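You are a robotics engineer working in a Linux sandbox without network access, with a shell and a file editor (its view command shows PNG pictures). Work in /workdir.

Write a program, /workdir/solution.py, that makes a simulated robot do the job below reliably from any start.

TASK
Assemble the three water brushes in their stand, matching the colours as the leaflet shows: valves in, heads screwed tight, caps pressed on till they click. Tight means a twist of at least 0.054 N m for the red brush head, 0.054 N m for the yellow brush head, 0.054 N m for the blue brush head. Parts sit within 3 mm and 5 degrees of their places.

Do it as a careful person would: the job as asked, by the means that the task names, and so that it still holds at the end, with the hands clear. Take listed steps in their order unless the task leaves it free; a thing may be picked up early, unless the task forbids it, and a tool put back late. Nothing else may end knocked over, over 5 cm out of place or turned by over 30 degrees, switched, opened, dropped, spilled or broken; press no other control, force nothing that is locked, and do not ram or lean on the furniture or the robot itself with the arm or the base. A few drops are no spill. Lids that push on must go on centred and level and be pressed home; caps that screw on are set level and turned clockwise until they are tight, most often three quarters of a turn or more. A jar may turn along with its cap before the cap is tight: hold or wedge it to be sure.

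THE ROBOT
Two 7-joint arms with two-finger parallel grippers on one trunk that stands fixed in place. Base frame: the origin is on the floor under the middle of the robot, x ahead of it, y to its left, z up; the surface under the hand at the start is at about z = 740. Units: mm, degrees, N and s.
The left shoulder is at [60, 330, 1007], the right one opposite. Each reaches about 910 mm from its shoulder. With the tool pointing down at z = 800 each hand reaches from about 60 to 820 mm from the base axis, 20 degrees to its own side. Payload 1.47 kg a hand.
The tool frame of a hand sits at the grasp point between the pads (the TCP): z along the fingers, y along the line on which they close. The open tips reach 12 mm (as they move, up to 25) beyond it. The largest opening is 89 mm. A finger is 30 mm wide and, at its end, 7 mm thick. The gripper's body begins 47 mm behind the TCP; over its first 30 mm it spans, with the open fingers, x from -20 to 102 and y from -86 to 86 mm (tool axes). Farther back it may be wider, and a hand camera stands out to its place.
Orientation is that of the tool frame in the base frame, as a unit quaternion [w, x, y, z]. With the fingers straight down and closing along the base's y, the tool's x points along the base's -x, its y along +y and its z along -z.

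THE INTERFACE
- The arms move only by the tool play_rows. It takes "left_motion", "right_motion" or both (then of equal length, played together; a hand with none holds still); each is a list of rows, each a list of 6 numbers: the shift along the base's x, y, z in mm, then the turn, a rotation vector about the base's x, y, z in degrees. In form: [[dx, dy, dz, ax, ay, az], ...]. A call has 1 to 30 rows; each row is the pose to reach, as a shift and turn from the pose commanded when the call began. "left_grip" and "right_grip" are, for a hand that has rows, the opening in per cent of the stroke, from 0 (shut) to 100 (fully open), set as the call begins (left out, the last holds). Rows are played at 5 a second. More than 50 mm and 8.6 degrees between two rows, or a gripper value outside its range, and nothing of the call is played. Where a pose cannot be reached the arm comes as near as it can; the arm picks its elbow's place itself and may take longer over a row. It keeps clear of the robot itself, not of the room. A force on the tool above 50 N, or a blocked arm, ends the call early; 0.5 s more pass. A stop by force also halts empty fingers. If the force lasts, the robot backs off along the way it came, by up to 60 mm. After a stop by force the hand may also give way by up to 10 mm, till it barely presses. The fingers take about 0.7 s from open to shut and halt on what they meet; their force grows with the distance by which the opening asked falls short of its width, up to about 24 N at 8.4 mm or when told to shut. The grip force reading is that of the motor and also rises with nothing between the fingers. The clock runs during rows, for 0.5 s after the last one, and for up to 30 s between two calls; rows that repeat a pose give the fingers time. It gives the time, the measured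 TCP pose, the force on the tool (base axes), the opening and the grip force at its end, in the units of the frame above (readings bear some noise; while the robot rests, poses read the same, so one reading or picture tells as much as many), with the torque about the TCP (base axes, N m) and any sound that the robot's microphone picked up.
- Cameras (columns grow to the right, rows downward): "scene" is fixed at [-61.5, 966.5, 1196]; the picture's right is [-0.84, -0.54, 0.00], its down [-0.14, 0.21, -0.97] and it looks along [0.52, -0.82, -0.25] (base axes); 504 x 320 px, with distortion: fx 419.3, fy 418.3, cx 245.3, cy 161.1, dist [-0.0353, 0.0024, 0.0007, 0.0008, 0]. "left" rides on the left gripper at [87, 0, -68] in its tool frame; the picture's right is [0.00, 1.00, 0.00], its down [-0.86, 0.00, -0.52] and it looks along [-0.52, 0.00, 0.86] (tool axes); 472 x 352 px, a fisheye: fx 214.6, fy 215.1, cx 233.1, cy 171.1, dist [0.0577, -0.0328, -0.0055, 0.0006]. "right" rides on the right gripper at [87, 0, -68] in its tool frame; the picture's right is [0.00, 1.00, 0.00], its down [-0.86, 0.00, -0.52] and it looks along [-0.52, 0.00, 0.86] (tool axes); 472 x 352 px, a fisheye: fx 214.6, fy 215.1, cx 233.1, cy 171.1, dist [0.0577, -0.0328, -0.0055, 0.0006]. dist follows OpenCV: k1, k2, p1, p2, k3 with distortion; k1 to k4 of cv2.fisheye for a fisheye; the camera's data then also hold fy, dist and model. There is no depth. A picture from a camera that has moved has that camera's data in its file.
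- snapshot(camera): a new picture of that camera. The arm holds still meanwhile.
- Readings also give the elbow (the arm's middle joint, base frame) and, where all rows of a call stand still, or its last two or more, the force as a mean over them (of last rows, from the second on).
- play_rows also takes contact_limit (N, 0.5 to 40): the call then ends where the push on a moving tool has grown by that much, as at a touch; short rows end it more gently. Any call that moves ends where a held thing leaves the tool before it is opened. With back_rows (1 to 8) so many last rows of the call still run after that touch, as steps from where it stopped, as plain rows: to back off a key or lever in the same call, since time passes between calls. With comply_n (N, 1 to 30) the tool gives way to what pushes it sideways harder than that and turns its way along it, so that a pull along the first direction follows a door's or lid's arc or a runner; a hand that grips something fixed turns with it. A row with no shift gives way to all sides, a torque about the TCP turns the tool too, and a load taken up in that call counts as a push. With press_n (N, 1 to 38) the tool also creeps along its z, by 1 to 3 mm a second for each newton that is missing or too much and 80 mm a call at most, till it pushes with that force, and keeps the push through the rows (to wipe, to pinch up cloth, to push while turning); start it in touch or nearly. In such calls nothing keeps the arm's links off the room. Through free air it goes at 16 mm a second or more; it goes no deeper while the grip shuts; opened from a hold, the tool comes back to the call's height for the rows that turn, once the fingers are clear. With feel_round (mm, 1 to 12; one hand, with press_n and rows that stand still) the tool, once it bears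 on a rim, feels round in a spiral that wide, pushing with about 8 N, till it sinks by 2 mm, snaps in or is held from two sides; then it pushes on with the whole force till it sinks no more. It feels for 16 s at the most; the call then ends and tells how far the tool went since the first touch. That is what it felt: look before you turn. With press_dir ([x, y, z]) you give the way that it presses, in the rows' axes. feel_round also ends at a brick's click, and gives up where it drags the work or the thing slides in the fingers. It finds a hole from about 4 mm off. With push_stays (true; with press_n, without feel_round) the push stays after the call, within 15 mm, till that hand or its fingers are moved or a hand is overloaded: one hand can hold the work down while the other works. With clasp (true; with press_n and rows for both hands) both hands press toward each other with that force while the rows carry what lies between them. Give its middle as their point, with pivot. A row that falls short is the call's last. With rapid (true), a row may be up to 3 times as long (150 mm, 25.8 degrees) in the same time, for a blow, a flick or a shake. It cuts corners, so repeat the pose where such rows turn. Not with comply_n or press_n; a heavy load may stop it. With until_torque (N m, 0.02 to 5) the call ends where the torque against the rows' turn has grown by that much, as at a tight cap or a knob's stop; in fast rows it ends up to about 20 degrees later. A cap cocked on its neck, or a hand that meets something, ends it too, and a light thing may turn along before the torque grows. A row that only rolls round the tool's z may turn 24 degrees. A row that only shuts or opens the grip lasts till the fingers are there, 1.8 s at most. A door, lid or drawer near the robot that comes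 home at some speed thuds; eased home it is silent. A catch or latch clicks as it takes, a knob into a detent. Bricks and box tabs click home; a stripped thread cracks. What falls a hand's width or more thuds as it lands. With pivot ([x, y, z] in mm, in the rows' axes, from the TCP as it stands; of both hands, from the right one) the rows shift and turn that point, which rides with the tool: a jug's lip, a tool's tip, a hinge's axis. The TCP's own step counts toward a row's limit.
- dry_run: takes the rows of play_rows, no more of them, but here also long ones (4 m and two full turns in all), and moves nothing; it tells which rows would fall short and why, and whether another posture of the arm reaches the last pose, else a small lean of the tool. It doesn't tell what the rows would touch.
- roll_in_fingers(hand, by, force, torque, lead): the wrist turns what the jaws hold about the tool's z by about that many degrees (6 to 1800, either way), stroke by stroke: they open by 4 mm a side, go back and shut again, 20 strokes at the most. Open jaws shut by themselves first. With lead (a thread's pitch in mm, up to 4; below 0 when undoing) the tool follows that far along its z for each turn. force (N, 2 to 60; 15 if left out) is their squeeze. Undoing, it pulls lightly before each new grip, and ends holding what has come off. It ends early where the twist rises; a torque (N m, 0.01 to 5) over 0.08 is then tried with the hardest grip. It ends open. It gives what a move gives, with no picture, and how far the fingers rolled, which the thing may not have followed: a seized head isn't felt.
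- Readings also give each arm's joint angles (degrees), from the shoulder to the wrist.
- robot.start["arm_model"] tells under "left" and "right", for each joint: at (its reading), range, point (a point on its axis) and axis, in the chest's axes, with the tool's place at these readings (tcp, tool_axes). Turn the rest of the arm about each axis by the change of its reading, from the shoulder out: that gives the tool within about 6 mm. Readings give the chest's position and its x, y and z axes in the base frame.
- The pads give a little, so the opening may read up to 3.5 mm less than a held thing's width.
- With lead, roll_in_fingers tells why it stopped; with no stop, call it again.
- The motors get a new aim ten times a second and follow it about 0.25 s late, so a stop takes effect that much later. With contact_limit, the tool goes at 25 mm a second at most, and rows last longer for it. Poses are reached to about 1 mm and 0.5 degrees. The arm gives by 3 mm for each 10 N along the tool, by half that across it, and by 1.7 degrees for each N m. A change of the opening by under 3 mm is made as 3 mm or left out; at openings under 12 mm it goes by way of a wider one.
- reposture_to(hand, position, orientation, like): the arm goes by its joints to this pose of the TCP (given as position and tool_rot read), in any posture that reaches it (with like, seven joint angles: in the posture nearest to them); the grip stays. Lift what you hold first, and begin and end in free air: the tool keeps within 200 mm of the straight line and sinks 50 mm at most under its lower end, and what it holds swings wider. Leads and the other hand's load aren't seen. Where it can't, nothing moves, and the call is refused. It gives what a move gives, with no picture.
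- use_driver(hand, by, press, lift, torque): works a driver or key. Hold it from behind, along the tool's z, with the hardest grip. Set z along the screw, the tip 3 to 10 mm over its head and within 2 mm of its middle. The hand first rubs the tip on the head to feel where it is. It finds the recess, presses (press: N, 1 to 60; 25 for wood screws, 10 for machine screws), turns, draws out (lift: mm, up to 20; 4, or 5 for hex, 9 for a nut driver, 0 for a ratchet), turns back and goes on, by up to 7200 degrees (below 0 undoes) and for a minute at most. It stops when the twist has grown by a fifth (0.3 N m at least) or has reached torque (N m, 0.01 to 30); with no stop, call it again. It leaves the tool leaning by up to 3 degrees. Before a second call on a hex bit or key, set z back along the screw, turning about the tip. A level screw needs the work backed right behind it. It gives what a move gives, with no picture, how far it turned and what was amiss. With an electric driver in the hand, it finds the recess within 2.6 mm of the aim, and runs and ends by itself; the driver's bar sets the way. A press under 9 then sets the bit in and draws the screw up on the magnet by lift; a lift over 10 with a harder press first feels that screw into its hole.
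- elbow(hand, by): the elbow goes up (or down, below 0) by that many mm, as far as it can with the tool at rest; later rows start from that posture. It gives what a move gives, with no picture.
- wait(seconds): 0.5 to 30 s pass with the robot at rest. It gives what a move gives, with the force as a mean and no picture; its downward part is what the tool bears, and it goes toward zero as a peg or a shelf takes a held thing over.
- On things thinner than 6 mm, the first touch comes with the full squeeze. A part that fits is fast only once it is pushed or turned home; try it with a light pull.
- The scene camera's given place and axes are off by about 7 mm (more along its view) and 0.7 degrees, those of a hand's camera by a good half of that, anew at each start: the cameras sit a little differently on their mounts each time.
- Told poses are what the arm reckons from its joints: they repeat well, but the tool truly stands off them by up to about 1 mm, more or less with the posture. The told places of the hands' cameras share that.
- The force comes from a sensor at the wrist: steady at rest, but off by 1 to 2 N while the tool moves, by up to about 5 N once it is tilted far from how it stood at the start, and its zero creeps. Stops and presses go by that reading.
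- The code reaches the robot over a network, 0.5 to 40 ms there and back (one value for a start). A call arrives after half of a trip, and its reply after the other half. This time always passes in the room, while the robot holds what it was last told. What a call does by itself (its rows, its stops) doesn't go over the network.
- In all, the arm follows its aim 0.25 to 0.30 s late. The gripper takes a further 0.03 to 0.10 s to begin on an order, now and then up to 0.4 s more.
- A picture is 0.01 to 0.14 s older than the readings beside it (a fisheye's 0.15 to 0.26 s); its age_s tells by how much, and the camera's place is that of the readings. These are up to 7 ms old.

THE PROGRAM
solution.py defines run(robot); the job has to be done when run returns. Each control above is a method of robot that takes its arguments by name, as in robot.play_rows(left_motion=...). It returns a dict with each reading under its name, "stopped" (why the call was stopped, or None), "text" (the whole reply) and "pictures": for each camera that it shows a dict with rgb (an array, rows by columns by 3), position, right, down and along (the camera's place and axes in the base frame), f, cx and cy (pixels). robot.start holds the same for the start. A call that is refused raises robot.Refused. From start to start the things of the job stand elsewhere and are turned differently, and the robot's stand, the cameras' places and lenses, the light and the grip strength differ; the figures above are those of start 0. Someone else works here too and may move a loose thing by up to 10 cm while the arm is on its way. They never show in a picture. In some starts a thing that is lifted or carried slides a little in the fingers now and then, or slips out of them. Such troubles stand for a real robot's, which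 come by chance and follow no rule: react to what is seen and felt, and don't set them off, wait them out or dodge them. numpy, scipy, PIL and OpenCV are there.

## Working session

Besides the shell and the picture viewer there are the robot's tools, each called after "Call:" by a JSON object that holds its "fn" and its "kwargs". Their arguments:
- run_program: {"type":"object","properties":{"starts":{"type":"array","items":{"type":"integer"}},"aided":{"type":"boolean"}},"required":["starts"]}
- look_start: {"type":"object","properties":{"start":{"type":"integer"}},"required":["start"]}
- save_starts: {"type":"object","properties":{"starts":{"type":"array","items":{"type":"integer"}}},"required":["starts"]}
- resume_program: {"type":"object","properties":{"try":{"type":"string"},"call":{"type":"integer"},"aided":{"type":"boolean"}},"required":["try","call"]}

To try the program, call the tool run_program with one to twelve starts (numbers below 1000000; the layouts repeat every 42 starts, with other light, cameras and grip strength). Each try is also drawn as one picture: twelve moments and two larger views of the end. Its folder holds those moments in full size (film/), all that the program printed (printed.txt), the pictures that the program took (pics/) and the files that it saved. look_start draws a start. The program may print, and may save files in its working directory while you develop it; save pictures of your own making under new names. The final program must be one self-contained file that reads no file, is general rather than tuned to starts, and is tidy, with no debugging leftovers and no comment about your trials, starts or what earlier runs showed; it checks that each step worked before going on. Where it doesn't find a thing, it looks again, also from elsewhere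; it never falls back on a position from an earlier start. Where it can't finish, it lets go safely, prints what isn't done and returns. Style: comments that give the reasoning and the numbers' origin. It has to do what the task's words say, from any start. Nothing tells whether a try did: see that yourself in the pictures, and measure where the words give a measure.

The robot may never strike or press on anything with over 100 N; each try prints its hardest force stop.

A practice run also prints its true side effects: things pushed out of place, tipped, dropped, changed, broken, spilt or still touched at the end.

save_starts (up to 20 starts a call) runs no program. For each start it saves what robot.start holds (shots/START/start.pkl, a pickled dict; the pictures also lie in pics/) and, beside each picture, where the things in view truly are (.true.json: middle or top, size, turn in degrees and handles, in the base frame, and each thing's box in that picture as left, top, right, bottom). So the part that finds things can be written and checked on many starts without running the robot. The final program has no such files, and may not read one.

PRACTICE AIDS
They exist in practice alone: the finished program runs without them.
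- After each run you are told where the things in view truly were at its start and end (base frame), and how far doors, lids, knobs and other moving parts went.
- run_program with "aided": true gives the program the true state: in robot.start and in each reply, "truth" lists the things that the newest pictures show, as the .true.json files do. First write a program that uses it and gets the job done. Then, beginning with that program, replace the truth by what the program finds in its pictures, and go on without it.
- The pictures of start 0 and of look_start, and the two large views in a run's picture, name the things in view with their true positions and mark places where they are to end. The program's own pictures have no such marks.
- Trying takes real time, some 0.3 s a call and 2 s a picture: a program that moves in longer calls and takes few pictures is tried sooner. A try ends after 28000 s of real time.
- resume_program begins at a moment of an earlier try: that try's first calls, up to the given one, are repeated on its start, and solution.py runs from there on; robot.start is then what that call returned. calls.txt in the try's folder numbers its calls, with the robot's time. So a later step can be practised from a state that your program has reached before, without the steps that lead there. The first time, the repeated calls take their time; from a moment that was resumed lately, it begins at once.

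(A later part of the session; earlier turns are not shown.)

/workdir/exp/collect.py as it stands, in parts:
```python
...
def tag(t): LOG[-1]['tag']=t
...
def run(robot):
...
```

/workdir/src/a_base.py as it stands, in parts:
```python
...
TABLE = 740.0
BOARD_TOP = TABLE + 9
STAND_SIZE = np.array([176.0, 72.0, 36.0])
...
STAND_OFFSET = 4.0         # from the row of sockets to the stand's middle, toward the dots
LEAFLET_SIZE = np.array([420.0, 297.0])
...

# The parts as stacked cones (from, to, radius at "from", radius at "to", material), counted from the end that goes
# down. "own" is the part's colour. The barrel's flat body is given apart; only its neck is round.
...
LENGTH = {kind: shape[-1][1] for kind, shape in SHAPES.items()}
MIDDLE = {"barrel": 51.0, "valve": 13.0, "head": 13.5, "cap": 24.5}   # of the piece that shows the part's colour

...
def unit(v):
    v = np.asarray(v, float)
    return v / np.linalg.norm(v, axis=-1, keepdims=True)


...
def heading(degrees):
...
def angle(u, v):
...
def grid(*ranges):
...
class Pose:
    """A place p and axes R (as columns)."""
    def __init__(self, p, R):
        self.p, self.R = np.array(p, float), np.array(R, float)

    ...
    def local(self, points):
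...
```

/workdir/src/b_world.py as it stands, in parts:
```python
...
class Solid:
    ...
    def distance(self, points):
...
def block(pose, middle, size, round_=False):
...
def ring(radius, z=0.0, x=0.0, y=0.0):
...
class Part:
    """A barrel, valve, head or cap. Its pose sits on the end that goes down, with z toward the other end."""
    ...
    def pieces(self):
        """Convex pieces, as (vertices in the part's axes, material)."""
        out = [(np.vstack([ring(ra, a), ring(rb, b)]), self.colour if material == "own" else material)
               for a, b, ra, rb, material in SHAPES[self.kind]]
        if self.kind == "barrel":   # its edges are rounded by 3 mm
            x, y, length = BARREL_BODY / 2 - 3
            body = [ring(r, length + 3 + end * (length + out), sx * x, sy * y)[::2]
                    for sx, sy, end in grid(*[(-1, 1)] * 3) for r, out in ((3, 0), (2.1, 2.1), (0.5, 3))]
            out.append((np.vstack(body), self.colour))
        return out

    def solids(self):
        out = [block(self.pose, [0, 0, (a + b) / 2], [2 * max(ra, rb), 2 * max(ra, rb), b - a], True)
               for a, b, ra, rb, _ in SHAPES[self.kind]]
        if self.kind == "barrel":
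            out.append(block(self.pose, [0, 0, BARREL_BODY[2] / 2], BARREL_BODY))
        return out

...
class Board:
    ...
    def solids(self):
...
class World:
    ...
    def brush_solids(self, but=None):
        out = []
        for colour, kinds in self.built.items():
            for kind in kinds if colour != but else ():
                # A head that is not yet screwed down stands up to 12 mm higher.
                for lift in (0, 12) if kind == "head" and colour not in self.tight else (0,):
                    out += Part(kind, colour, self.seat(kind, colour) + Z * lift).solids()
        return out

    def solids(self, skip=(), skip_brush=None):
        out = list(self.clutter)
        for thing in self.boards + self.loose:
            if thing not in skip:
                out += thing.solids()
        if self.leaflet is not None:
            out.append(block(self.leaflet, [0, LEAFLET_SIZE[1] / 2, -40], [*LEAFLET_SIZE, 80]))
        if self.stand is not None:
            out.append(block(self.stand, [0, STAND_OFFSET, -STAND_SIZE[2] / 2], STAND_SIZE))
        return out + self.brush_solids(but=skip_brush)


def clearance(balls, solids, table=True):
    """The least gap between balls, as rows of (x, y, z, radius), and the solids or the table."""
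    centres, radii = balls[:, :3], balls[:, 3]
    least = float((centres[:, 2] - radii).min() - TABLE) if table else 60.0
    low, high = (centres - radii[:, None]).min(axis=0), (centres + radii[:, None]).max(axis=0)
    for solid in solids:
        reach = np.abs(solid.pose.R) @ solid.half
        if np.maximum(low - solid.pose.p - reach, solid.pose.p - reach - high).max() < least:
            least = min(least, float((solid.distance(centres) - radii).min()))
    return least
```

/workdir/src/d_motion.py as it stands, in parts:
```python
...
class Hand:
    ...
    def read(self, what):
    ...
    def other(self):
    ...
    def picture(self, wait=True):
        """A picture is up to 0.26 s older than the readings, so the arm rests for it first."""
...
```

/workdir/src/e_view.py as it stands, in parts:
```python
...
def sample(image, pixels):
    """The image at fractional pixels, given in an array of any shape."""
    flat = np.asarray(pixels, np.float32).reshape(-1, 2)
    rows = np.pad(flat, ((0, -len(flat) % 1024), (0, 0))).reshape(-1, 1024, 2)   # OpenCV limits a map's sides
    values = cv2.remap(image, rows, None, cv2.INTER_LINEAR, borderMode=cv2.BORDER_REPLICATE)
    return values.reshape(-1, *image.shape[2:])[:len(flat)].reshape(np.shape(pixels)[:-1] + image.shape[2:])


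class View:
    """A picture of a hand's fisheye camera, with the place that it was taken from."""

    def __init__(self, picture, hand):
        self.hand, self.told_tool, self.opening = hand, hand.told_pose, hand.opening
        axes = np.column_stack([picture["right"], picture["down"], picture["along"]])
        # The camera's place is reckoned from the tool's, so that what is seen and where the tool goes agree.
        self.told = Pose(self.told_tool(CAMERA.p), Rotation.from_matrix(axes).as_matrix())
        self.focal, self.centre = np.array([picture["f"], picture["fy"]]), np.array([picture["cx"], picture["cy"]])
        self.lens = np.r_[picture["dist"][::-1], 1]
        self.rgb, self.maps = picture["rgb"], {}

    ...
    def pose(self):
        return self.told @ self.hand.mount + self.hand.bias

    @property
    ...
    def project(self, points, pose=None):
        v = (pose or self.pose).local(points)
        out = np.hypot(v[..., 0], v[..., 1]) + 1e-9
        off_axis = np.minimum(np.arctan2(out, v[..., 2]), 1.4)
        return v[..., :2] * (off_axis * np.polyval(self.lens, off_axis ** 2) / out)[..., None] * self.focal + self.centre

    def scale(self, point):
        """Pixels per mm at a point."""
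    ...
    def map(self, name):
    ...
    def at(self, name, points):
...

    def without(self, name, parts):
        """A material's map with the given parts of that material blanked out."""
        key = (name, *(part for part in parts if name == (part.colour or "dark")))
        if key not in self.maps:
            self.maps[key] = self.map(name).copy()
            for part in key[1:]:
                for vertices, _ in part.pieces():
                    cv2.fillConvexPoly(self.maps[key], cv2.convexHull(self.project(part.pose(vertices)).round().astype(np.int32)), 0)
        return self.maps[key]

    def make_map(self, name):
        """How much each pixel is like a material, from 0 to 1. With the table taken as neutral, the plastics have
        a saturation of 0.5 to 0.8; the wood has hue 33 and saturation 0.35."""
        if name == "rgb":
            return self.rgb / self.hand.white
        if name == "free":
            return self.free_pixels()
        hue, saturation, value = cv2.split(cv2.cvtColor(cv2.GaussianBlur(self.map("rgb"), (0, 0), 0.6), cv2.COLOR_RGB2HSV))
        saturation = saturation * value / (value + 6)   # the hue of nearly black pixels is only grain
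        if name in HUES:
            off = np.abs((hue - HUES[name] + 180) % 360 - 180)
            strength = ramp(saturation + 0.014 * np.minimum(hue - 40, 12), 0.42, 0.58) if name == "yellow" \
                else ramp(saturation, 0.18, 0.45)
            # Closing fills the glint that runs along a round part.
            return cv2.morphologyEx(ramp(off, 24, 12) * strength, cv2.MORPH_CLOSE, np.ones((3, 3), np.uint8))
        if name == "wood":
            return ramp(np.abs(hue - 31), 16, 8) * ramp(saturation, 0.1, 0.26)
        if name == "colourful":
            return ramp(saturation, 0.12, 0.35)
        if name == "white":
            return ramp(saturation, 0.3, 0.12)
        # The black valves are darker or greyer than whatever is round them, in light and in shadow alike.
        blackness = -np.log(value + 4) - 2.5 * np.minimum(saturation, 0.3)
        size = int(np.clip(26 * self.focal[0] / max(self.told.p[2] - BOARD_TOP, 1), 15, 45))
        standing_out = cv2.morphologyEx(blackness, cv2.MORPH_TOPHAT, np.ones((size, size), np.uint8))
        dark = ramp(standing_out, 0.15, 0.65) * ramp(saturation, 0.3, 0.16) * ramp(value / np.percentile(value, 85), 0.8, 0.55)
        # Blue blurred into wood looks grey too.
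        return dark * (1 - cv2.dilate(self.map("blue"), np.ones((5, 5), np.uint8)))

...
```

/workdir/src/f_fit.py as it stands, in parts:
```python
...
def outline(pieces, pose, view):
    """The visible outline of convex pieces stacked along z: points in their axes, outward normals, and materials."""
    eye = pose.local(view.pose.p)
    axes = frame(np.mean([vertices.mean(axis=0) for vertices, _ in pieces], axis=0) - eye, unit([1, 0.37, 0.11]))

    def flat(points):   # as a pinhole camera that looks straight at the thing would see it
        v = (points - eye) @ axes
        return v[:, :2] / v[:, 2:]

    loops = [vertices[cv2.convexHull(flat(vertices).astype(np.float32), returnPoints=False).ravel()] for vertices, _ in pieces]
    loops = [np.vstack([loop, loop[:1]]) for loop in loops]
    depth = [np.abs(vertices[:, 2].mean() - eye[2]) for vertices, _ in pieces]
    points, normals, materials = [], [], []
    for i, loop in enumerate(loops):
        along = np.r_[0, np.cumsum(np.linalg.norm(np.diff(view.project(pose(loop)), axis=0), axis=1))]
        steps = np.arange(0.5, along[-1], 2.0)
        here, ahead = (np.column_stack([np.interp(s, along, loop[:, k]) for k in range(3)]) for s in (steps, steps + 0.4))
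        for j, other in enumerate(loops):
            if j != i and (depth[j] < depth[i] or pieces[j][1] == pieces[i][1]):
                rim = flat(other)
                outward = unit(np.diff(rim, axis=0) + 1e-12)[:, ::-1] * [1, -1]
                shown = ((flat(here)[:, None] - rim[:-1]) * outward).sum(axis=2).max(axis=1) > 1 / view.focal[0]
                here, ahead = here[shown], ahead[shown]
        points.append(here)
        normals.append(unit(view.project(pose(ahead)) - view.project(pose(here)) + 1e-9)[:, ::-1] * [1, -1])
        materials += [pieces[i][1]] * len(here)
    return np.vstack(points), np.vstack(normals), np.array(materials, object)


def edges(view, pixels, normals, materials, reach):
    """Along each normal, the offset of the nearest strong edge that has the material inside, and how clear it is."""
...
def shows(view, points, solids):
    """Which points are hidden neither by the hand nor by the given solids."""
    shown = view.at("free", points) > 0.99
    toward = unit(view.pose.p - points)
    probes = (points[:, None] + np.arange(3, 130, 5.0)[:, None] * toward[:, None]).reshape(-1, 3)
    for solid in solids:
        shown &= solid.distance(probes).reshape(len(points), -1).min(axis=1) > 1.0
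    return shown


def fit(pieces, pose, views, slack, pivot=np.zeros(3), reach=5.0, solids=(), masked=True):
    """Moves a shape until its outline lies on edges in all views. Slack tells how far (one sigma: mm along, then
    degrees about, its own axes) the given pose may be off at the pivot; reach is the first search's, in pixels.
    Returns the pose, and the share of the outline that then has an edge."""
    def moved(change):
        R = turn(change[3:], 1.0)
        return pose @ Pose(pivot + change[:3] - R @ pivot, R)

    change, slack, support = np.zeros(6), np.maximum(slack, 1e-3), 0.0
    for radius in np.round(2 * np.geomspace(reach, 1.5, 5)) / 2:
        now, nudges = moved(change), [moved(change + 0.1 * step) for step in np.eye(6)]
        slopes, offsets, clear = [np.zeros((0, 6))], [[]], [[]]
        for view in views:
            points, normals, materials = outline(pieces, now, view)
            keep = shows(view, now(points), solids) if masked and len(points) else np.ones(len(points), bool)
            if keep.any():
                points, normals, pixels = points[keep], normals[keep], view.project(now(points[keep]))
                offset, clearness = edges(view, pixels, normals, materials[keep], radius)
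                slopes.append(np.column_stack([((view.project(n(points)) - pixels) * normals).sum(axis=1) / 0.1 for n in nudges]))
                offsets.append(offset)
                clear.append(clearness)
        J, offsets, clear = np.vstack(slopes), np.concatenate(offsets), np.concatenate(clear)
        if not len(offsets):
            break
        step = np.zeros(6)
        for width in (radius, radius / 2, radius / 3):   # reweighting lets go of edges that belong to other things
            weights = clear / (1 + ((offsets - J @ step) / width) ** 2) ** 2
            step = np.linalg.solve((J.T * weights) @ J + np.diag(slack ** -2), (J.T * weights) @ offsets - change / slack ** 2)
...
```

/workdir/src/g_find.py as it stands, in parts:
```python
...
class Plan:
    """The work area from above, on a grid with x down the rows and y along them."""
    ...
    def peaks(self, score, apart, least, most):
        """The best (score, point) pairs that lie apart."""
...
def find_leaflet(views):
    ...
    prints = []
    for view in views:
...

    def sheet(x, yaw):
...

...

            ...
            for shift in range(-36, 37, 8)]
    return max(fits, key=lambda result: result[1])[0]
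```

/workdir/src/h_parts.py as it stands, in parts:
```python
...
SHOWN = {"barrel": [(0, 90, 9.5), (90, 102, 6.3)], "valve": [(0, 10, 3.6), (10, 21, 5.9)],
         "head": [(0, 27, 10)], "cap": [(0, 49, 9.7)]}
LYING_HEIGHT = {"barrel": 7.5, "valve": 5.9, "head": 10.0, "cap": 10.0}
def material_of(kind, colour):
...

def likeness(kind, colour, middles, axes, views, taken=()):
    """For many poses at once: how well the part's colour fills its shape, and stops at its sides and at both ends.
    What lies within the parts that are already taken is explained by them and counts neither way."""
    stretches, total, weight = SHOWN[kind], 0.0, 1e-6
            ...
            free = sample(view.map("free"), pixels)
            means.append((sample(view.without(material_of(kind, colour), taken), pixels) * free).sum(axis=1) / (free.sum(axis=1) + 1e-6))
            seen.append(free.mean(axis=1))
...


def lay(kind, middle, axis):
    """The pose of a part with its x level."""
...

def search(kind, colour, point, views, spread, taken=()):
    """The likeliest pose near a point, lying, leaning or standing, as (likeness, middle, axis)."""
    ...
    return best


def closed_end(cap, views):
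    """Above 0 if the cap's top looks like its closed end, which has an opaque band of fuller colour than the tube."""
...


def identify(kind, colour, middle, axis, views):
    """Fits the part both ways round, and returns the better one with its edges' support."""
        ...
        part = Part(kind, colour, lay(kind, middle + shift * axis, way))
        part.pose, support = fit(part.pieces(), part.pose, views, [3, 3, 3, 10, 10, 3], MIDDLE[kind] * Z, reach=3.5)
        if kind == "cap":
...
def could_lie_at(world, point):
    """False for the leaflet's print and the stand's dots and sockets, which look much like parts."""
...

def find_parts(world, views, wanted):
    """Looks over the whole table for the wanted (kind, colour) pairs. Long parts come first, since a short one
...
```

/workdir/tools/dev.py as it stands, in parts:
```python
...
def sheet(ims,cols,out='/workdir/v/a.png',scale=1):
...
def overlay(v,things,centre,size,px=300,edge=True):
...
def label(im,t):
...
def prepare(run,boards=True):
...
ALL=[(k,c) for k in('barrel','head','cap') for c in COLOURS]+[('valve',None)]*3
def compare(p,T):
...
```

```bash
cd /workdir && python3 - <<'E'
s=open('/workdir/src/e_view.py').read()
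a=s.index('    def without('); b=s.index('    def make_map(')
s=s[:a]+s[b:]
s=s.replace('''        v = (pose or self.pose).local(points)
        out = np.hypot(v[..., 0], v[..., 1]) + 1e-9
        off_axis = np.minimum(np.arctan2(out, v[..., 2]), 1.4)
        return v[..., :2] * (off_axis * np.polyval(self.lens, off_axis ** 2) / out)[..., None] * self.focal + self.centre
''','''        x, y, z = (pose or self.pose).local(np.reshape(points, (-1, 3))).T
        out = np.sqrt(x * x + y * y) + 1e-9
        off_axis = np.minimum(np.arctan2(out, z), 1.4)
        stretch = off_axis * np.polyval(self.lens, off_axis * off_axis) / out
        pixels = np.column_stack([x * stretch * self.focal[0] + self.centre[0], y * stretch * self.focal[1] + self.centre[1]])
        return pixels.reshape(np.shape(points)[:-1] + (2,))
''')
open('/workdir/src/e_view.py','w').write(s)
s=open('/workdir/src/h_parts.py').read()
s=s.replace('def likeness(kind, colour, middles, axes, views, taken=()):','def likeness(kind, colour, middles, axes, views):')
s=s.replace('''both ends.
    What lies within the parts that are already taken is explained by them and counts neither way."""''','''both ends."""''')
s=s.replace("view.without(material_of(kind, colour), taken)","view.map(material_of(kind, colour))")
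a=s.index('def search('); b=s.index('def closed_end')
s=s[:a]+'''def unrest(kind, middles, axes, supports):
    """A penalty for poses that float, sink into their support, or lean: nearly all parts lie flat or stand."""
    down = (axes * axes[:, 2:] - Z)[:, None]
    z, radius = np.array([(z, min(r, LYING_HEIGHT[kind])) for a, b, r in SHOWN[kind] for z in np.linspace(a, b, (b - a) // 6 + 1)]).T
    underside = (middles[:, None] + (z - MIDDLE[kind])[:, None] * axes[:, None] + radius[:, None] * down).reshape(-1, 3)
    gaps = np.min([underside[:, 2] - TABLE] + [solid.distance(underside) for solid in supports], axis=0)
    gap = gaps.reshape(len(middles), -1).min(axis=1)
    return 0.02 * np.clip(gap - 1, 0, 10) + 0.05 * np.maximum(-gap - 1, 0) + 0.2 * np.abs(axes[:, 2]) * np.linalg.norm(axes[:, :2], axis=1)


def search(world, kind, colour, point, views, spread):
    """The likeliest pose near a point, lying, leaning or standing, as (likeness, middle, axis)."""
    supports = [solid for board in world.boards for solid in board.solids() if solid.distance(point[None])[0] < SHOWN[kind][-1][1] / 2 + spread + 10]
    ways = [heading(yaw) for yaw in range(0, 180 if kind in ("head", "cap") else 360, 20)]
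    poses = [(point + [x, y, z], way) for x, y in grid(*[np.linspace(-spread, spread, 4)] * 2) for z in (-9, 0, 9) for way in ways + [Z]]
    middles, axes = np.array(poses).transpose(1, 0, 2)
    rng, size = np.random.default_rng(0), np.array([[spread / 3, spread / 3, 3.5], [0.2, 0.2, 0.2]])
    for round_ in range(6):   # each round scatters new poses round the best ones, less widely than the last
        scores = likeness(kind, colour, middles, axes, views) - unrest(kind, middles, axes, supports)
        order = np.argsort(-scores)[:10]
        best = scores[order[0]], middles[order[0]], axes[order[0]]
        if best[0] < 0.15 + 0.05 * round_:
            break
        noise = rng.normal(size=(2, 160, 3)) * size[:, None]
        noise[:, :10], noise[1, 80:, 2] = 0, 0
        middles, axes = np.tile(middles[order], (16, 1)) + noise[0], unit(np.tile(axes[order], (16, 1)) + noise[1])
        size *= 0.68
    return best


'''+s[b:]
s=s.replace("[3, 3, 3, 10, 10, 3], MIDDLE[kind] * Z, reach=3.5)","[3, 2, 3, 4, 10, 3], MIDDLE[kind] * Z, reach=3.5)")
a=s.index('def find_parts(')
s=s[:a]+'''def overlap(part, other):
    cores = part.pose(np.outer(np.linspace(3, SHOWN[part.kind][-1][1] - 3, 8), Z))
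    return min(solid.distance(cores).min() for solid in other.solids()) < 1


def nearest_views(views, point, count):
    return sorted(views, key=lambda view: -view.scale(point) * (0.1 + view.at("free", point)))[:count]


def find_parts(world, views, wanted):
    """Looks over the whole table for the wanted (kind, colour) pairs; the best matches get their places first."""
    plan, options = Plan(views, BOARD_TOP + 9), []
    for kind, colour in dict.fromkeys(wanted):
        spots = plan.spots("dark", 4, 10) if kind == "valve" else plan.spots(colour, 7, 18)
        points = [point for _, point in plan.peaks(spots, 14 if kind == "valve" else 22, 0.15, 40) if could_lie_at(world, point)]
        for point in points[:14 if kind == "valve" else 8]:
            near = nearest_views(views, point, 3)
            score, middle, axis = search(world, kind, colour, point, near, 24 if kind == "barrel" else 9)
            if score > 0.4 and could_lie_at(world, middle):
                part, support = identify(kind, colour, middle, axis, near)
                options.append((score + 0.5 * support, part))
    found, missing = [], list(wanted)
    for score, part in sorted(options, key=lambda option: -option[0]):
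        if (part.kind, part.colour) in missing and not any(overlap(part, other) or overlap(other, part) for other in found):
            missing.remove((part.kind, part.colour))
            found.append(part)
            part.score = score
    return found
'''
open('/workdir/src/h_parts.py','w').write(s)
s=open('/workdir/src/g_find.py').read()
s=s.replace('''    return max(fits, key=lambda result: result[1])[0]
''','''    return max(fits, key=lambda result: result[1])[0]
''')
open('/workdir/src/g_find.py','w').write(s)
E
python3 exp/t4.py
```

```text
015_start3 [(-180, False), (0, True)] leaflet [876.17 -44.67 742.35] -88.75720661851875 [([874.0, -45.0, 873.0], -89.0)]
37.14515805244446
  blue cap       1.42 1.65 err [ 0.14  0.84 -0.77] tilt 90/90 dyaw -0.1
  blue head      1.41 0.72 err [ 0.93 -0.51  0.03] tilt 89/90 dyaw 0.4
  red cap        1.4 0.5 err [ 0.58  0.47 -0.65] tilt 90/90 dyaw -0.5
  red head       1.38 0.93 err [0.81 0.93 0.86] tilt 87/90 dyaw -6.4
  valve          1.38 0.47 err [0.34 0.79 0.75] tilt 88/90 dyaw -3.0
  blue barrel    1.37 0.24 err [ 0.16  0.33 -0.31] tilt 90/90 dyaw 0.1
  yellow head    1.35 0.8 err [0.15 0.15 0.88] tilt 86/90 dyaw 0.0
  valve          1.33 0.19 err [-0.15  0.51 -0.75] tilt 1/0 dyaw 0.0
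  yellow barrel  1.23 0.22 err [ 0.57  0.29 -0.22] tilt 89/90 dyaw -0.1
  valve          1.22 0.34 err [ 0.9   0.09 -0.93] tilt 10/0 dyaw 0.0
  yellow cap     1.21 0.91 err [0.09 0.62 0.73] tilt 89/89 dyaw -3.8
  red barrel     1.18 0.26 err [0.09 0.33 0.17] tilt 90/90 dyaw -0.0
015_start4 [(0, False), (7, True)] leaflet [876.29  50.75 742.79] -89.91056402376509 [([875.0, 50.0, 873.0], -90.0)]
28.56419849395752
  valve          1.44 0.35 err [ 0.14  1.56 -0.29] tilt 89/90 dyaw -0.5
  red cap        1.43 0.37 err [ 1.72  1.29 -0.57] tilt 90/90 dyaw 0.7
  blue head      1.42 0.62 err [0.84 1.98 1.23] tilt 89/90 dyaw 1.4
  valve          1.42 0.35 err [-0.91  0.51 -0.97] tilt 90/90 dyaw 1.1
  yellow head    1.4 0.44 err [1.38 2.   0.12] tilt 88/90 dyaw 0.7
  blue barrel    1.39 0.24 err [-0.12  0.23 -0.98] tilt 90/90 dyaw 0.0
  blue cap       1.38 0.32 err [0.66 0.77 0.68] tilt 89/91 dyaw -2.2
  valve          1.25 0.02 err [ 0.77  0.68 -0.11] tilt 4/0 dyaw 0.0
  red barrel     1.25 0.19 err [ 0.49  0.62 -0.68] tilt 90/90 dyaw -0.2
  red head       1.23 0.32 err [0.23 1.17 0.77] tilt 89/90 dyaw 0.8
  yellow barrel  1.21 0.25 err [ 0.28  0.62 -0.24] tilt 89/90 dyaw -0.2
  yellow cap     1.06 0.51 err [ 5.45 -0.62 -2.15] tilt 81/115 dyaw -83.5
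015_start18 [(0, False), (-2, True)] leaflet [873.64 -67.89 742.71] -90.45098880996244 [([872.0, -68.0, 873.0], -90.0)]
30.044074535369873
  valve          1.44 0.44 err [ 1.39 -0.19  0.35] tilt 90/90 dyaw 1.1
  blue head      1.44 0.43 err [ 0.64 -0.08  0.71] tilt 89/90 dyaw 9.9
  red cap        1.43 0.97 err [-0.28 -0.25 -0.52] tilt 90/90 dyaw 0.6
  yellow head    1.41 0.93 err [ 0.75 -0.35 -0.11] tilt 89/90 dyaw -7.7
  blue cap       1.38 0.97 err [-0.05 -0.36 -0.14] tilt 90/90 dyaw 1.7
  blue barrel    1.38 0.22 err [ 0.44 -0.1  -0.8 ] tilt 90/90 dyaw -0.3
  yellow cap     1.32 0.57 err [-0.27  0.5   1.04] tilt 91/90 dyaw -0.1
  red head       1.31 0.32 err [-0.39  0.44  0.09] tilt 90/90 dyaw -0.3
  red barrel     1.28 0.23 err [-0.08 -0.09 -0.39] tilt 90/90 dyaw -0.3
  valve          1.22 0.36 err [ 1.21 -0.37 -1.53] tilt 99/135 dyaw -45.1
  yellow barrel  1.2 0.25 err [ 0.29 -1.02 -0.15] tilt 90/90 dyaw -0.3
  valve          1.04 0.96 err [ 224.19 -402.     -2.51] tilt 99/135 dyaw -76.0
```

View /workdir/v/a.png

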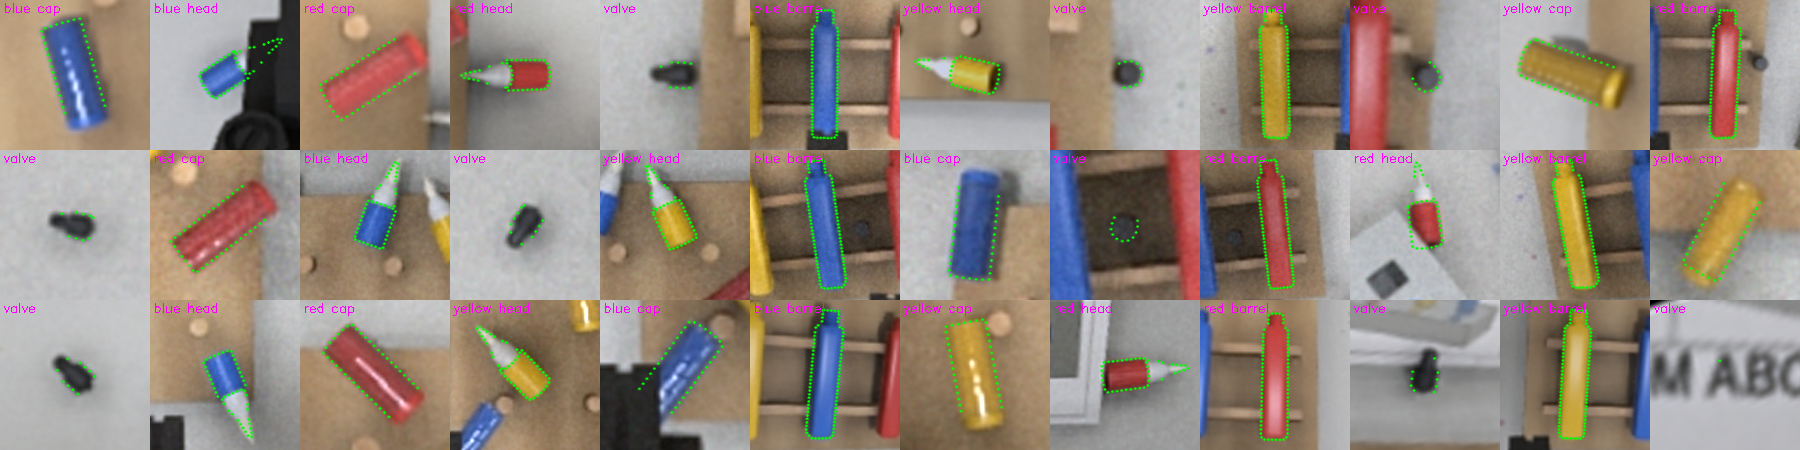

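```bash
cd /workdir && python3 - <<'E'
s=open('/workdir/src/a_base.py').read()
a=s.index('# The parts as stacked'); b=s.index('MIDDLE =')
s=s[:a]+'''# The parts as convex pieces: a material ("own" is the part's colour) and (height, radius) pairs, counted from the end
# that goes down. The barrel's flat body is given apart; only its neck is round.
BARREL_BODY = np.array([20.0, 15.0, 90.0])
SHAPES = {
    "barrel": [("own", [(90, 6.3), (102, 6.3)])],
    "valve": [("dark", [(0, 2.4), (1.5, 3.6), (10, 3.6)]), ("dark", [(10, 5.9), (19.5, 5.9), (20.3, 5.2), (22, 2)])],
    "head": [("own", [(0, 10), (27, 10)]), (None, [(27, 8), (34, 8), (43, 4)]), (None, [(43, 3.8), (49, 3.6), (59, 0.8)])],
    "cap": [("own", [(0, 9.5), (44.5, 9.8), (48, 9.8), (49, 8.8)])],
}
LENGTH = {kind: shape[-1][1][-1][0] for kind, shape in SHAPES.items()}
'''+s[b:]
open('/workdir/src/a_base.py','w').write(s)
s=open('/workdir/src/b_world.py').read()
s=s.replace('''        out = [(np.vstack([ring(ra, a), ring(rb, b)]), self.colour if material == "own" else material)
               for a, b, ra, rb, material in SHAPES[self.kind]]
''','''        out = [(np.vstack([ring(radius, z) for z, radius in profile]), self.colour if material == "own" else material)
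               for material, profile in SHAPES[self.kind]]
''')
a=s.index('        out = [block(self.pose, [0, 0, (a + b)'); b=s.index('        if self.kind == "barrel":\n            out.append(block')
s=s[:a]+'''        out = []
        for _, profile in SHAPES[self.kind]:
            (bottom, _), (top, radius) = np.min(profile, axis=0), np.max(profile, axis=0)
            out.append(block(self.pose, [0, 0, (bottom + top) / 2], [2 * radius, 2 * radius, top - bottom], True))
'''+s[b:]
open('/workdir/src/b_world.py','w').write(s)
s=open('/workdir/src/f_fit.py').read()
s=s.replace("> 1 / view.focal[0]","> 0.5 / view.focal[0]")
open('/workdir/src/f_fit.py','w').write(s)
s=open('/workdir/src/h_parts.py').read()
s=s.replace('''def nearest_views(views, point, count):
    return sorted(views, key=lambda view: -view.scale(point) * (0.1 + view.at("free", point)))[:count]
''','''def nearest_views(world, views, point, count):
    """The nearest views that have the point in sight."""
    views = [view for view in views if shows(view, point[None], world.fixtures())[0]]
    return sorted(views, key=lambda view: -view.scale(point))[:count]
''')
s=s.replace('''            near = nearest_views(views, point, 3)
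''','''            near = nearest_views(world, views, point, 3)
            if not near:
                continue
''')
open('/workdir/src/h_parts.py','w').write(s)
s=open('/workdir/src/b_world.py').read()
a=s.index('    def solids(self, skip=()'); b=s.index('def clearance')
s=s[:a]+'''    def fixtures(self):
        out = []
        if self.leaflet is not None:
            out.append(block(self.leaflet, [0, LEAFLET_SIZE[1] / 2, -40], [*LEAFLET_SIZE, 80]))
        if self.stand is not None:
            out.append(block(self.stand, [0, STAND_OFFSET, -STAND_SIZE[2] / 2], STAND_SIZE))
        return out

    def solids(self, skip=(), skip_brush=None):
        things = [solid for thing in self.boards + self.loose if thing not in skip for solid in thing.solids()]
        return things + self.clutter + self.fixtures() + self.brush_solids(but=skip_brush)


'''+s[b:]
open('/workdir/src/b_world.py','w').write(s)
E
cat > exp/t5.py <<'E'
exec(open('/workdir/tools/dev.py').read())
import cProfile,pstats
c,V,T=prepare('015_start18'); w=c.world; sv=[v for v in V if v.tag=='survey']
cProfile.run('P=find_parts(w,sv,ALL)','/tmp/prof'); pstats.Stats('/tmp/prof').sort_stats('cumtime').print_stats(18)
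E
python3 exp/t5.py | cut -c1-150; nproc; env | grep -i thread
```

```text
Fri Dec 25 09:41:46 2026    /tmp/prof

         5873903 function calls (5873901 primitive calls) in 31.239 seconds

   Ordered by: cumulative time
   List reduced from 270 to 18 due to restriction <18>

   ncalls  tottime  percall  cumtime  percall filename:lineno(function)
        1    0.000    0.000   31.239   31.239 {built-in method builtins.exec}
        1    0.003    0.003   31.239   31.239 <string>:1(<module>)
        1    0.026    0.026   31.236   31.236 /workdir/src/h_parts.py:129(find_parts)
       68    0.013    0.000   18.935    0.278 /workdir/src/h_parts.py:92(identify)
      178    0.712    0.004   17.749    0.100 /workdir/src/f_fit.py:63(fit)
       82    0.255    0.003   10.993    0.134 /workdir/src/h_parts.py:57(search)
      494    2.766    0.006   10.124    0.020 /workdir/src/h_parts.py:15(likeness)
    42752    3.187    0.000    8.943    0.000 /workdir/src/e_view.py:40(project)
     2600    1.080    0.000    8.111    0.003 /workdir/src/f_fit.py:5(outline)
    19290    0.463    0.000    5.749    0.000 /workdir/src/e_view.py:12(sample)
     2600    0.875    0.000    2.666    0.001 /workdir/src/f_fit.py:34(edges)
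     3098    0.277    0.000    2.090    0.001 /workdir/src/f_fit.py:53(shows)
   127631    1.767    0.000    1.767    0.000 {method 'reduce' of 'numpy.ufunc' objects}
    52017    0.179    0.000    1.758    0.000 /workdir/src/e_view.py:32(pose)
     3358    0.020    0.000    1.600    0.000 /workdir/src/e_view.py:57(at)


2
```

```bash
cd /workdir && python3 - <<'E'
s=open('/workdir/src/e_view.py').read()
a=s.index('    flat = np.asarray(pixels'); b=s.index('class View')
s=s[:a]+'''    flat = np.asarray(pixels, np.float32).reshape(1, -1, 2)
    values = [cv2.remap(image, flat[:, at:at + 32000], None, cv2.INTER_LINEAR, borderMode=cv2.BORDER_REPLICATE)
              for at in range(0, flat.shape[1], 32000)]   # OpenCV limits a map's sides
    return np.hstack(values).reshape(np.shape(pixels)[:-1] + image.shape[2:])


'''+s[b:]
s=s.replace('''        self.lens = np.r_[picture["dist"][::-1], 1]
''','''        self.lens = picture["dist"]
''')
s=s.replace('''        stretch = off_axis * np.polyval(self.lens, off_axis * off_axis) / out
        pixels = np.column_stack([x * stretch * self.focal[0] + self.centre[0], y * stretch * self.focal[1] + self.centre[1]])
''','''        t, (k1, k2, k3, k4) = off_axis * off_axis, self.lens
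        stretch = off_axis * (1 + t * (k1 + t * (k2 + t * (k3 + t * k4)))) / out
        pixels = np.array([x * stretch * self.focal[0] + self.centre[0], y * stretch * self.focal[1] + self.centre[1]]).T
''')
s=s.replace('''        return self.told @ self.hand.mount + self.hand.bias
''','''        return Pose(self.told(self.hand.mount.p) + self.hand.bias, self.told.R @ self.hand.mount.R)
''')
open('/workdir/src/e_view.py','w').write(s)
s=open('/workdir/src/f_fit.py').read()
s=s.replace('''        now, nudges = moved(change), [moved(change + 0.1 * step) for step in np.eye(6)]
''','''        now = moved(change)
''')
s=s.replace('''                points, normals, pixels = points[keep], normals[keep], view.project(now(points[keep]))
                offset, clearness = edges(view, pixels, normals, materials[keep], radius)
                slopes.append(np.column_stack([((view.project(n(points)) - pixels) * normals).sum(axis=1) / 0.1 for n in nudges]))
''','''                points, normals = points[keep], normals[keep]
                pixels, *shifted = view.project(now(points) + np.vstack([np.zeros(3), 0.1 * pose.R.T])[:, None])
                offset, clearness = edges(view, pixels, normals, materials[keep], radius)
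                per_mm = ((shifted - pixels) * normals).sum(axis=2).T / 0.1
                slopes.append(np.hstack([per_mm, np.radians(np.cross((now(points) - now(pivot)) @ pose.R, per_mm))]))
''')
s=s.replace("np.round(2 * np.geomspace(reach, 1.5, 5)) / 2:","np.round(2 * np.geomspace(reach, 1.5, int(np.log2(reach) * 2))) / 2:")
s=s.replace('''    shown = view.at("free", points) > 0.99
    toward = unit(view.pose.p - points)
    probes = (points[:, None] + np.arange(3, 130, 5.0)[:, None] * toward[:, None]).reshape(-1, 3)
    for solid in solids:
''','''    shown = view.at("free", points) > 0.99
    if len(solids):
        probes = (points[:, None] + np.arange(3, 130, 5.0)[:, None] * unit(view.pose.p - points)[:, None]).reshape(-1, 3)
    for solid in solids:
''')
open('/workdir/src/f_fit.py','w').write(s)
s=open('/workdir/src/h_parts.py').read()
a=s.index('        for point in points[:14'); b=s.index('    found, missing = ')
s=s[:a]+'''        sights = [(point, nearest_views(world, views, point, 3)) for point in points[:14 if kind == "valve" else 8]]
        guesses = [(*search(world, kind, colour, point, near, 24 if kind == "barrel" else 9), near) for point, near in sights if near]
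        parts = []
        for score, middle, axis, near in sorted(guesses, key=lambda guess: -guess[0]):
            if score > 0.4 and len(parts) <= wanted.count((kind, colour)) and could_lie_at(world, middle) \\
                    and all(np.linalg.norm(middle - part.middle) > 7 for part in parts):
                part, support = identify(kind, colour, middle, axis, near)
                parts.append(part)
                options.append((score + 0.5 * support, part))
'''+s[b:]
open('/workdir/src/h_parts.py','w').write(s)
s=open('/workdir/src/a_base.py').read()
s=s.replace('''    return v / np.linalg.norm(v, axis=-1, keepdims=True)''','''    return v / np.sqrt((v * v).sum(axis=-1, keepdims=True))''')
s=s.replace('''        self.p, self.R = np.array(p, float), np.array(R, float)''','''        self.p, self.R = np.asarray(p, float), np.asarray(R, float)''')
open('/workdir/src/a_base.py','w').write(s)
E
cat > exp/t6.py <<'E'
exec(open('/workdir/tools/dev.py').read())
ims=[]
for r in sys.argv[1:]:
    c,V,T=prepare(r); w=c.world; sv=[v for v in V if v.tag=='survey']
    t=time.time(); P=find_parts(w,sv,ALL); print(r,time.time()-t)
    tags=sorted({v.tag[1:] for v in V if isinstance(v.tag,tuple)})
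    for n,cc in tags:
        vs=[v for v in V if isinstance(v.tag,tuple) and v.tag[1:]==(n,cc)]
        p=min((p for p in P if p.kind in n and (p.colour or '') in n),key=lambda p:np.linalg.norm(p.middle-cc))
        if np.linalg.norm(p.middle-cc)>30: p=Part(p.kind,p.colour,lay(p.kind,np.array(cc),X)); print('   missed',n)
        sc,m,a=search(w,p.kind,p.colour,p.middle,vs,6); q,sup=identify(p.kind,p.colour,m,a,vs)
        print(' ',str(q).ljust(14),round(sc,2),round(sup,2),round(q.sure,2),compare(q,T),'turned',round(angle(p.pose.axis,q.pose.axis)))
        ims+=[label(overlay(v,[q],q.middle+(q.pose.axis*14 if q.kind=='head' else 0),{'barrel':120,'head':80,'cap':70,'valve':36}[q.kind],200),str(q)) for v in vs[:2]]
sheet(ims,10)
E
python3 exp/t6.py 015_start{3,4,18}
```

```text
015_start3 10.924288511276245
  blue cap       0.99 0.74 5.02 err [ 0.12  0.27 -1.02] tilt 92/90 dyaw -0.1 turned 2
  blue head      1.0 0.87 0.7 err [ 0.71 -0.48 -0.14] tilt 88/90 dyaw 0.5 turned 2
  blue barrel    0.97 0.89 0.36 err [-0.69  0.47 -1.48] tilt 87/90 dyaw -0.2 turned 2
   missed flow valve
  valve          0.92 0.78 0.2 err [ 1.27  0.1  -1.68] tilt 14/0 dyaw 0.0 turned 104
  valve          0.62 0.56 0.19 err [ 0.62 -1.34 -0.42] tilt 13/0 dyaw 0.0 turned 11
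  valve          0.85 0.74 0.43 err [ 0.07 -0.09 -0.97] tilt 87/90 dyaw 0.4 turned 2
  red cap        0.99 0.94 4.24 err [-0.35  0.53 -0.73] tilt 90/90 dyaw -0.2 turned 1
  red head       0.97 0.62 0.55 err [ 0.16 -2.88 -0.98] tilt 84/90 dyaw -6.3 turned 4
  yellow cap     0.95 0.64 4.69 err [0.51 0.44 0.33] tilt 90/89 dyaw -4.5 turned 2
  yellow head    0.98 0.92 1.17 err [ 0.36  0.25 -0.42] tilt 90/90 dyaw -0.1 turned 9
015_start4 11.290935516357422
  blue cap       1.0 0.74 4.35 err [-0.5   0.02 -1.11] tilt 90/91 dyaw -2.0 turned 1
  blue head      0.98 0.54 0.35 err [-1.03  1.43  0.37] tilt 86/90 dyaw 1.5 turned 3
  blue barrel    0.98 0.89 0.31 err [-0.71 -0.35  0.26] tilt 89/90 dyaw -0.0 turned 1
  valve          0.86 0.62 0.16 err [ 0.29 -1.73 -0.16] tilt 15/0 dyaw 0.0 turned 16
  valve          0.97 0.91 0.69 err [-0.51  0.37 -0.48] tilt 89/90 dyaw 0.4 turned 1
  valve          0.89 0.89 0.61 err [-0.58 -0.06 -0.98] tilt 91/90 dyaw -0.7 turned 1
  red cap        0.99 0.81 3.46 err [ 0.17  0.26 -0.46] tilt 91/90 dyaw 0.8 turned 1
  red head       1.0 0.65 0.27 err [-0.23 -0.31 -0.61] tilt 90/90 dyaw -1.8 turned 3
  yellow cap     0.91 0.68 2.32 err [-0.17  0.61 -2.  ] tilt 116/115 dyaw -83.4 turned 163
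  yellow head    0.98 0.81 0.77 err [-0.06  0.81  0.5 ] tilt 90/90 dyaw 0.4 turned 1
015_start18 10.628153800964355
  blue cap       0.99 0.69 4.92 err [ 0.07 -0.82 -0.82] tilt 91/90 dyaw 1.8 turned 1
  blue head      1.0 0.79 0.32 err [ 0.52 -0.66 -0.58] tilt 89/90 dyaw 10.5 turned 1
  blue barrel    0.96 0.84 0.17 err [-0.52 -0.25 -1.79] tilt 87/90 dyaw -0.2 turned 3
   missed flow valve
  valve          0.75 0.74 0.6 err [-0.15 -0.28 -0.75] tilt 91/90 dyaw -0.0 turned 4
  valve          0.86 0.85 0.54 err [ 0.1  -0.65 -1.86] tilt 91/90 dyaw -0.8 turned 1
  valve          0.78 0.55 0.14 err [ 1.91  0.12 -3.21] tilt 91/135 dyaw -29.7 turned 13
  red cap        0.98 0.87 4.12 err [-0.01 -0.46 -0.67] tilt 91/90 dyaw 0.5 turned 1
  red head       0.5 0.5 0.37 err [ 0.14 -0.28 -0.33] tilt 91/90 dyaw -0.3 turned 3
  yellow cap     0.91 0.88 4.0 err [ 0.41 -0.31 -0.68] tilt 91/90 dyaw 0.0 turned 0
  yellow head    0.98 0.82 0.89 err [ 0.6  -0.97  0.46] tilt 87/90 dyaw -7.5 turned 2
```

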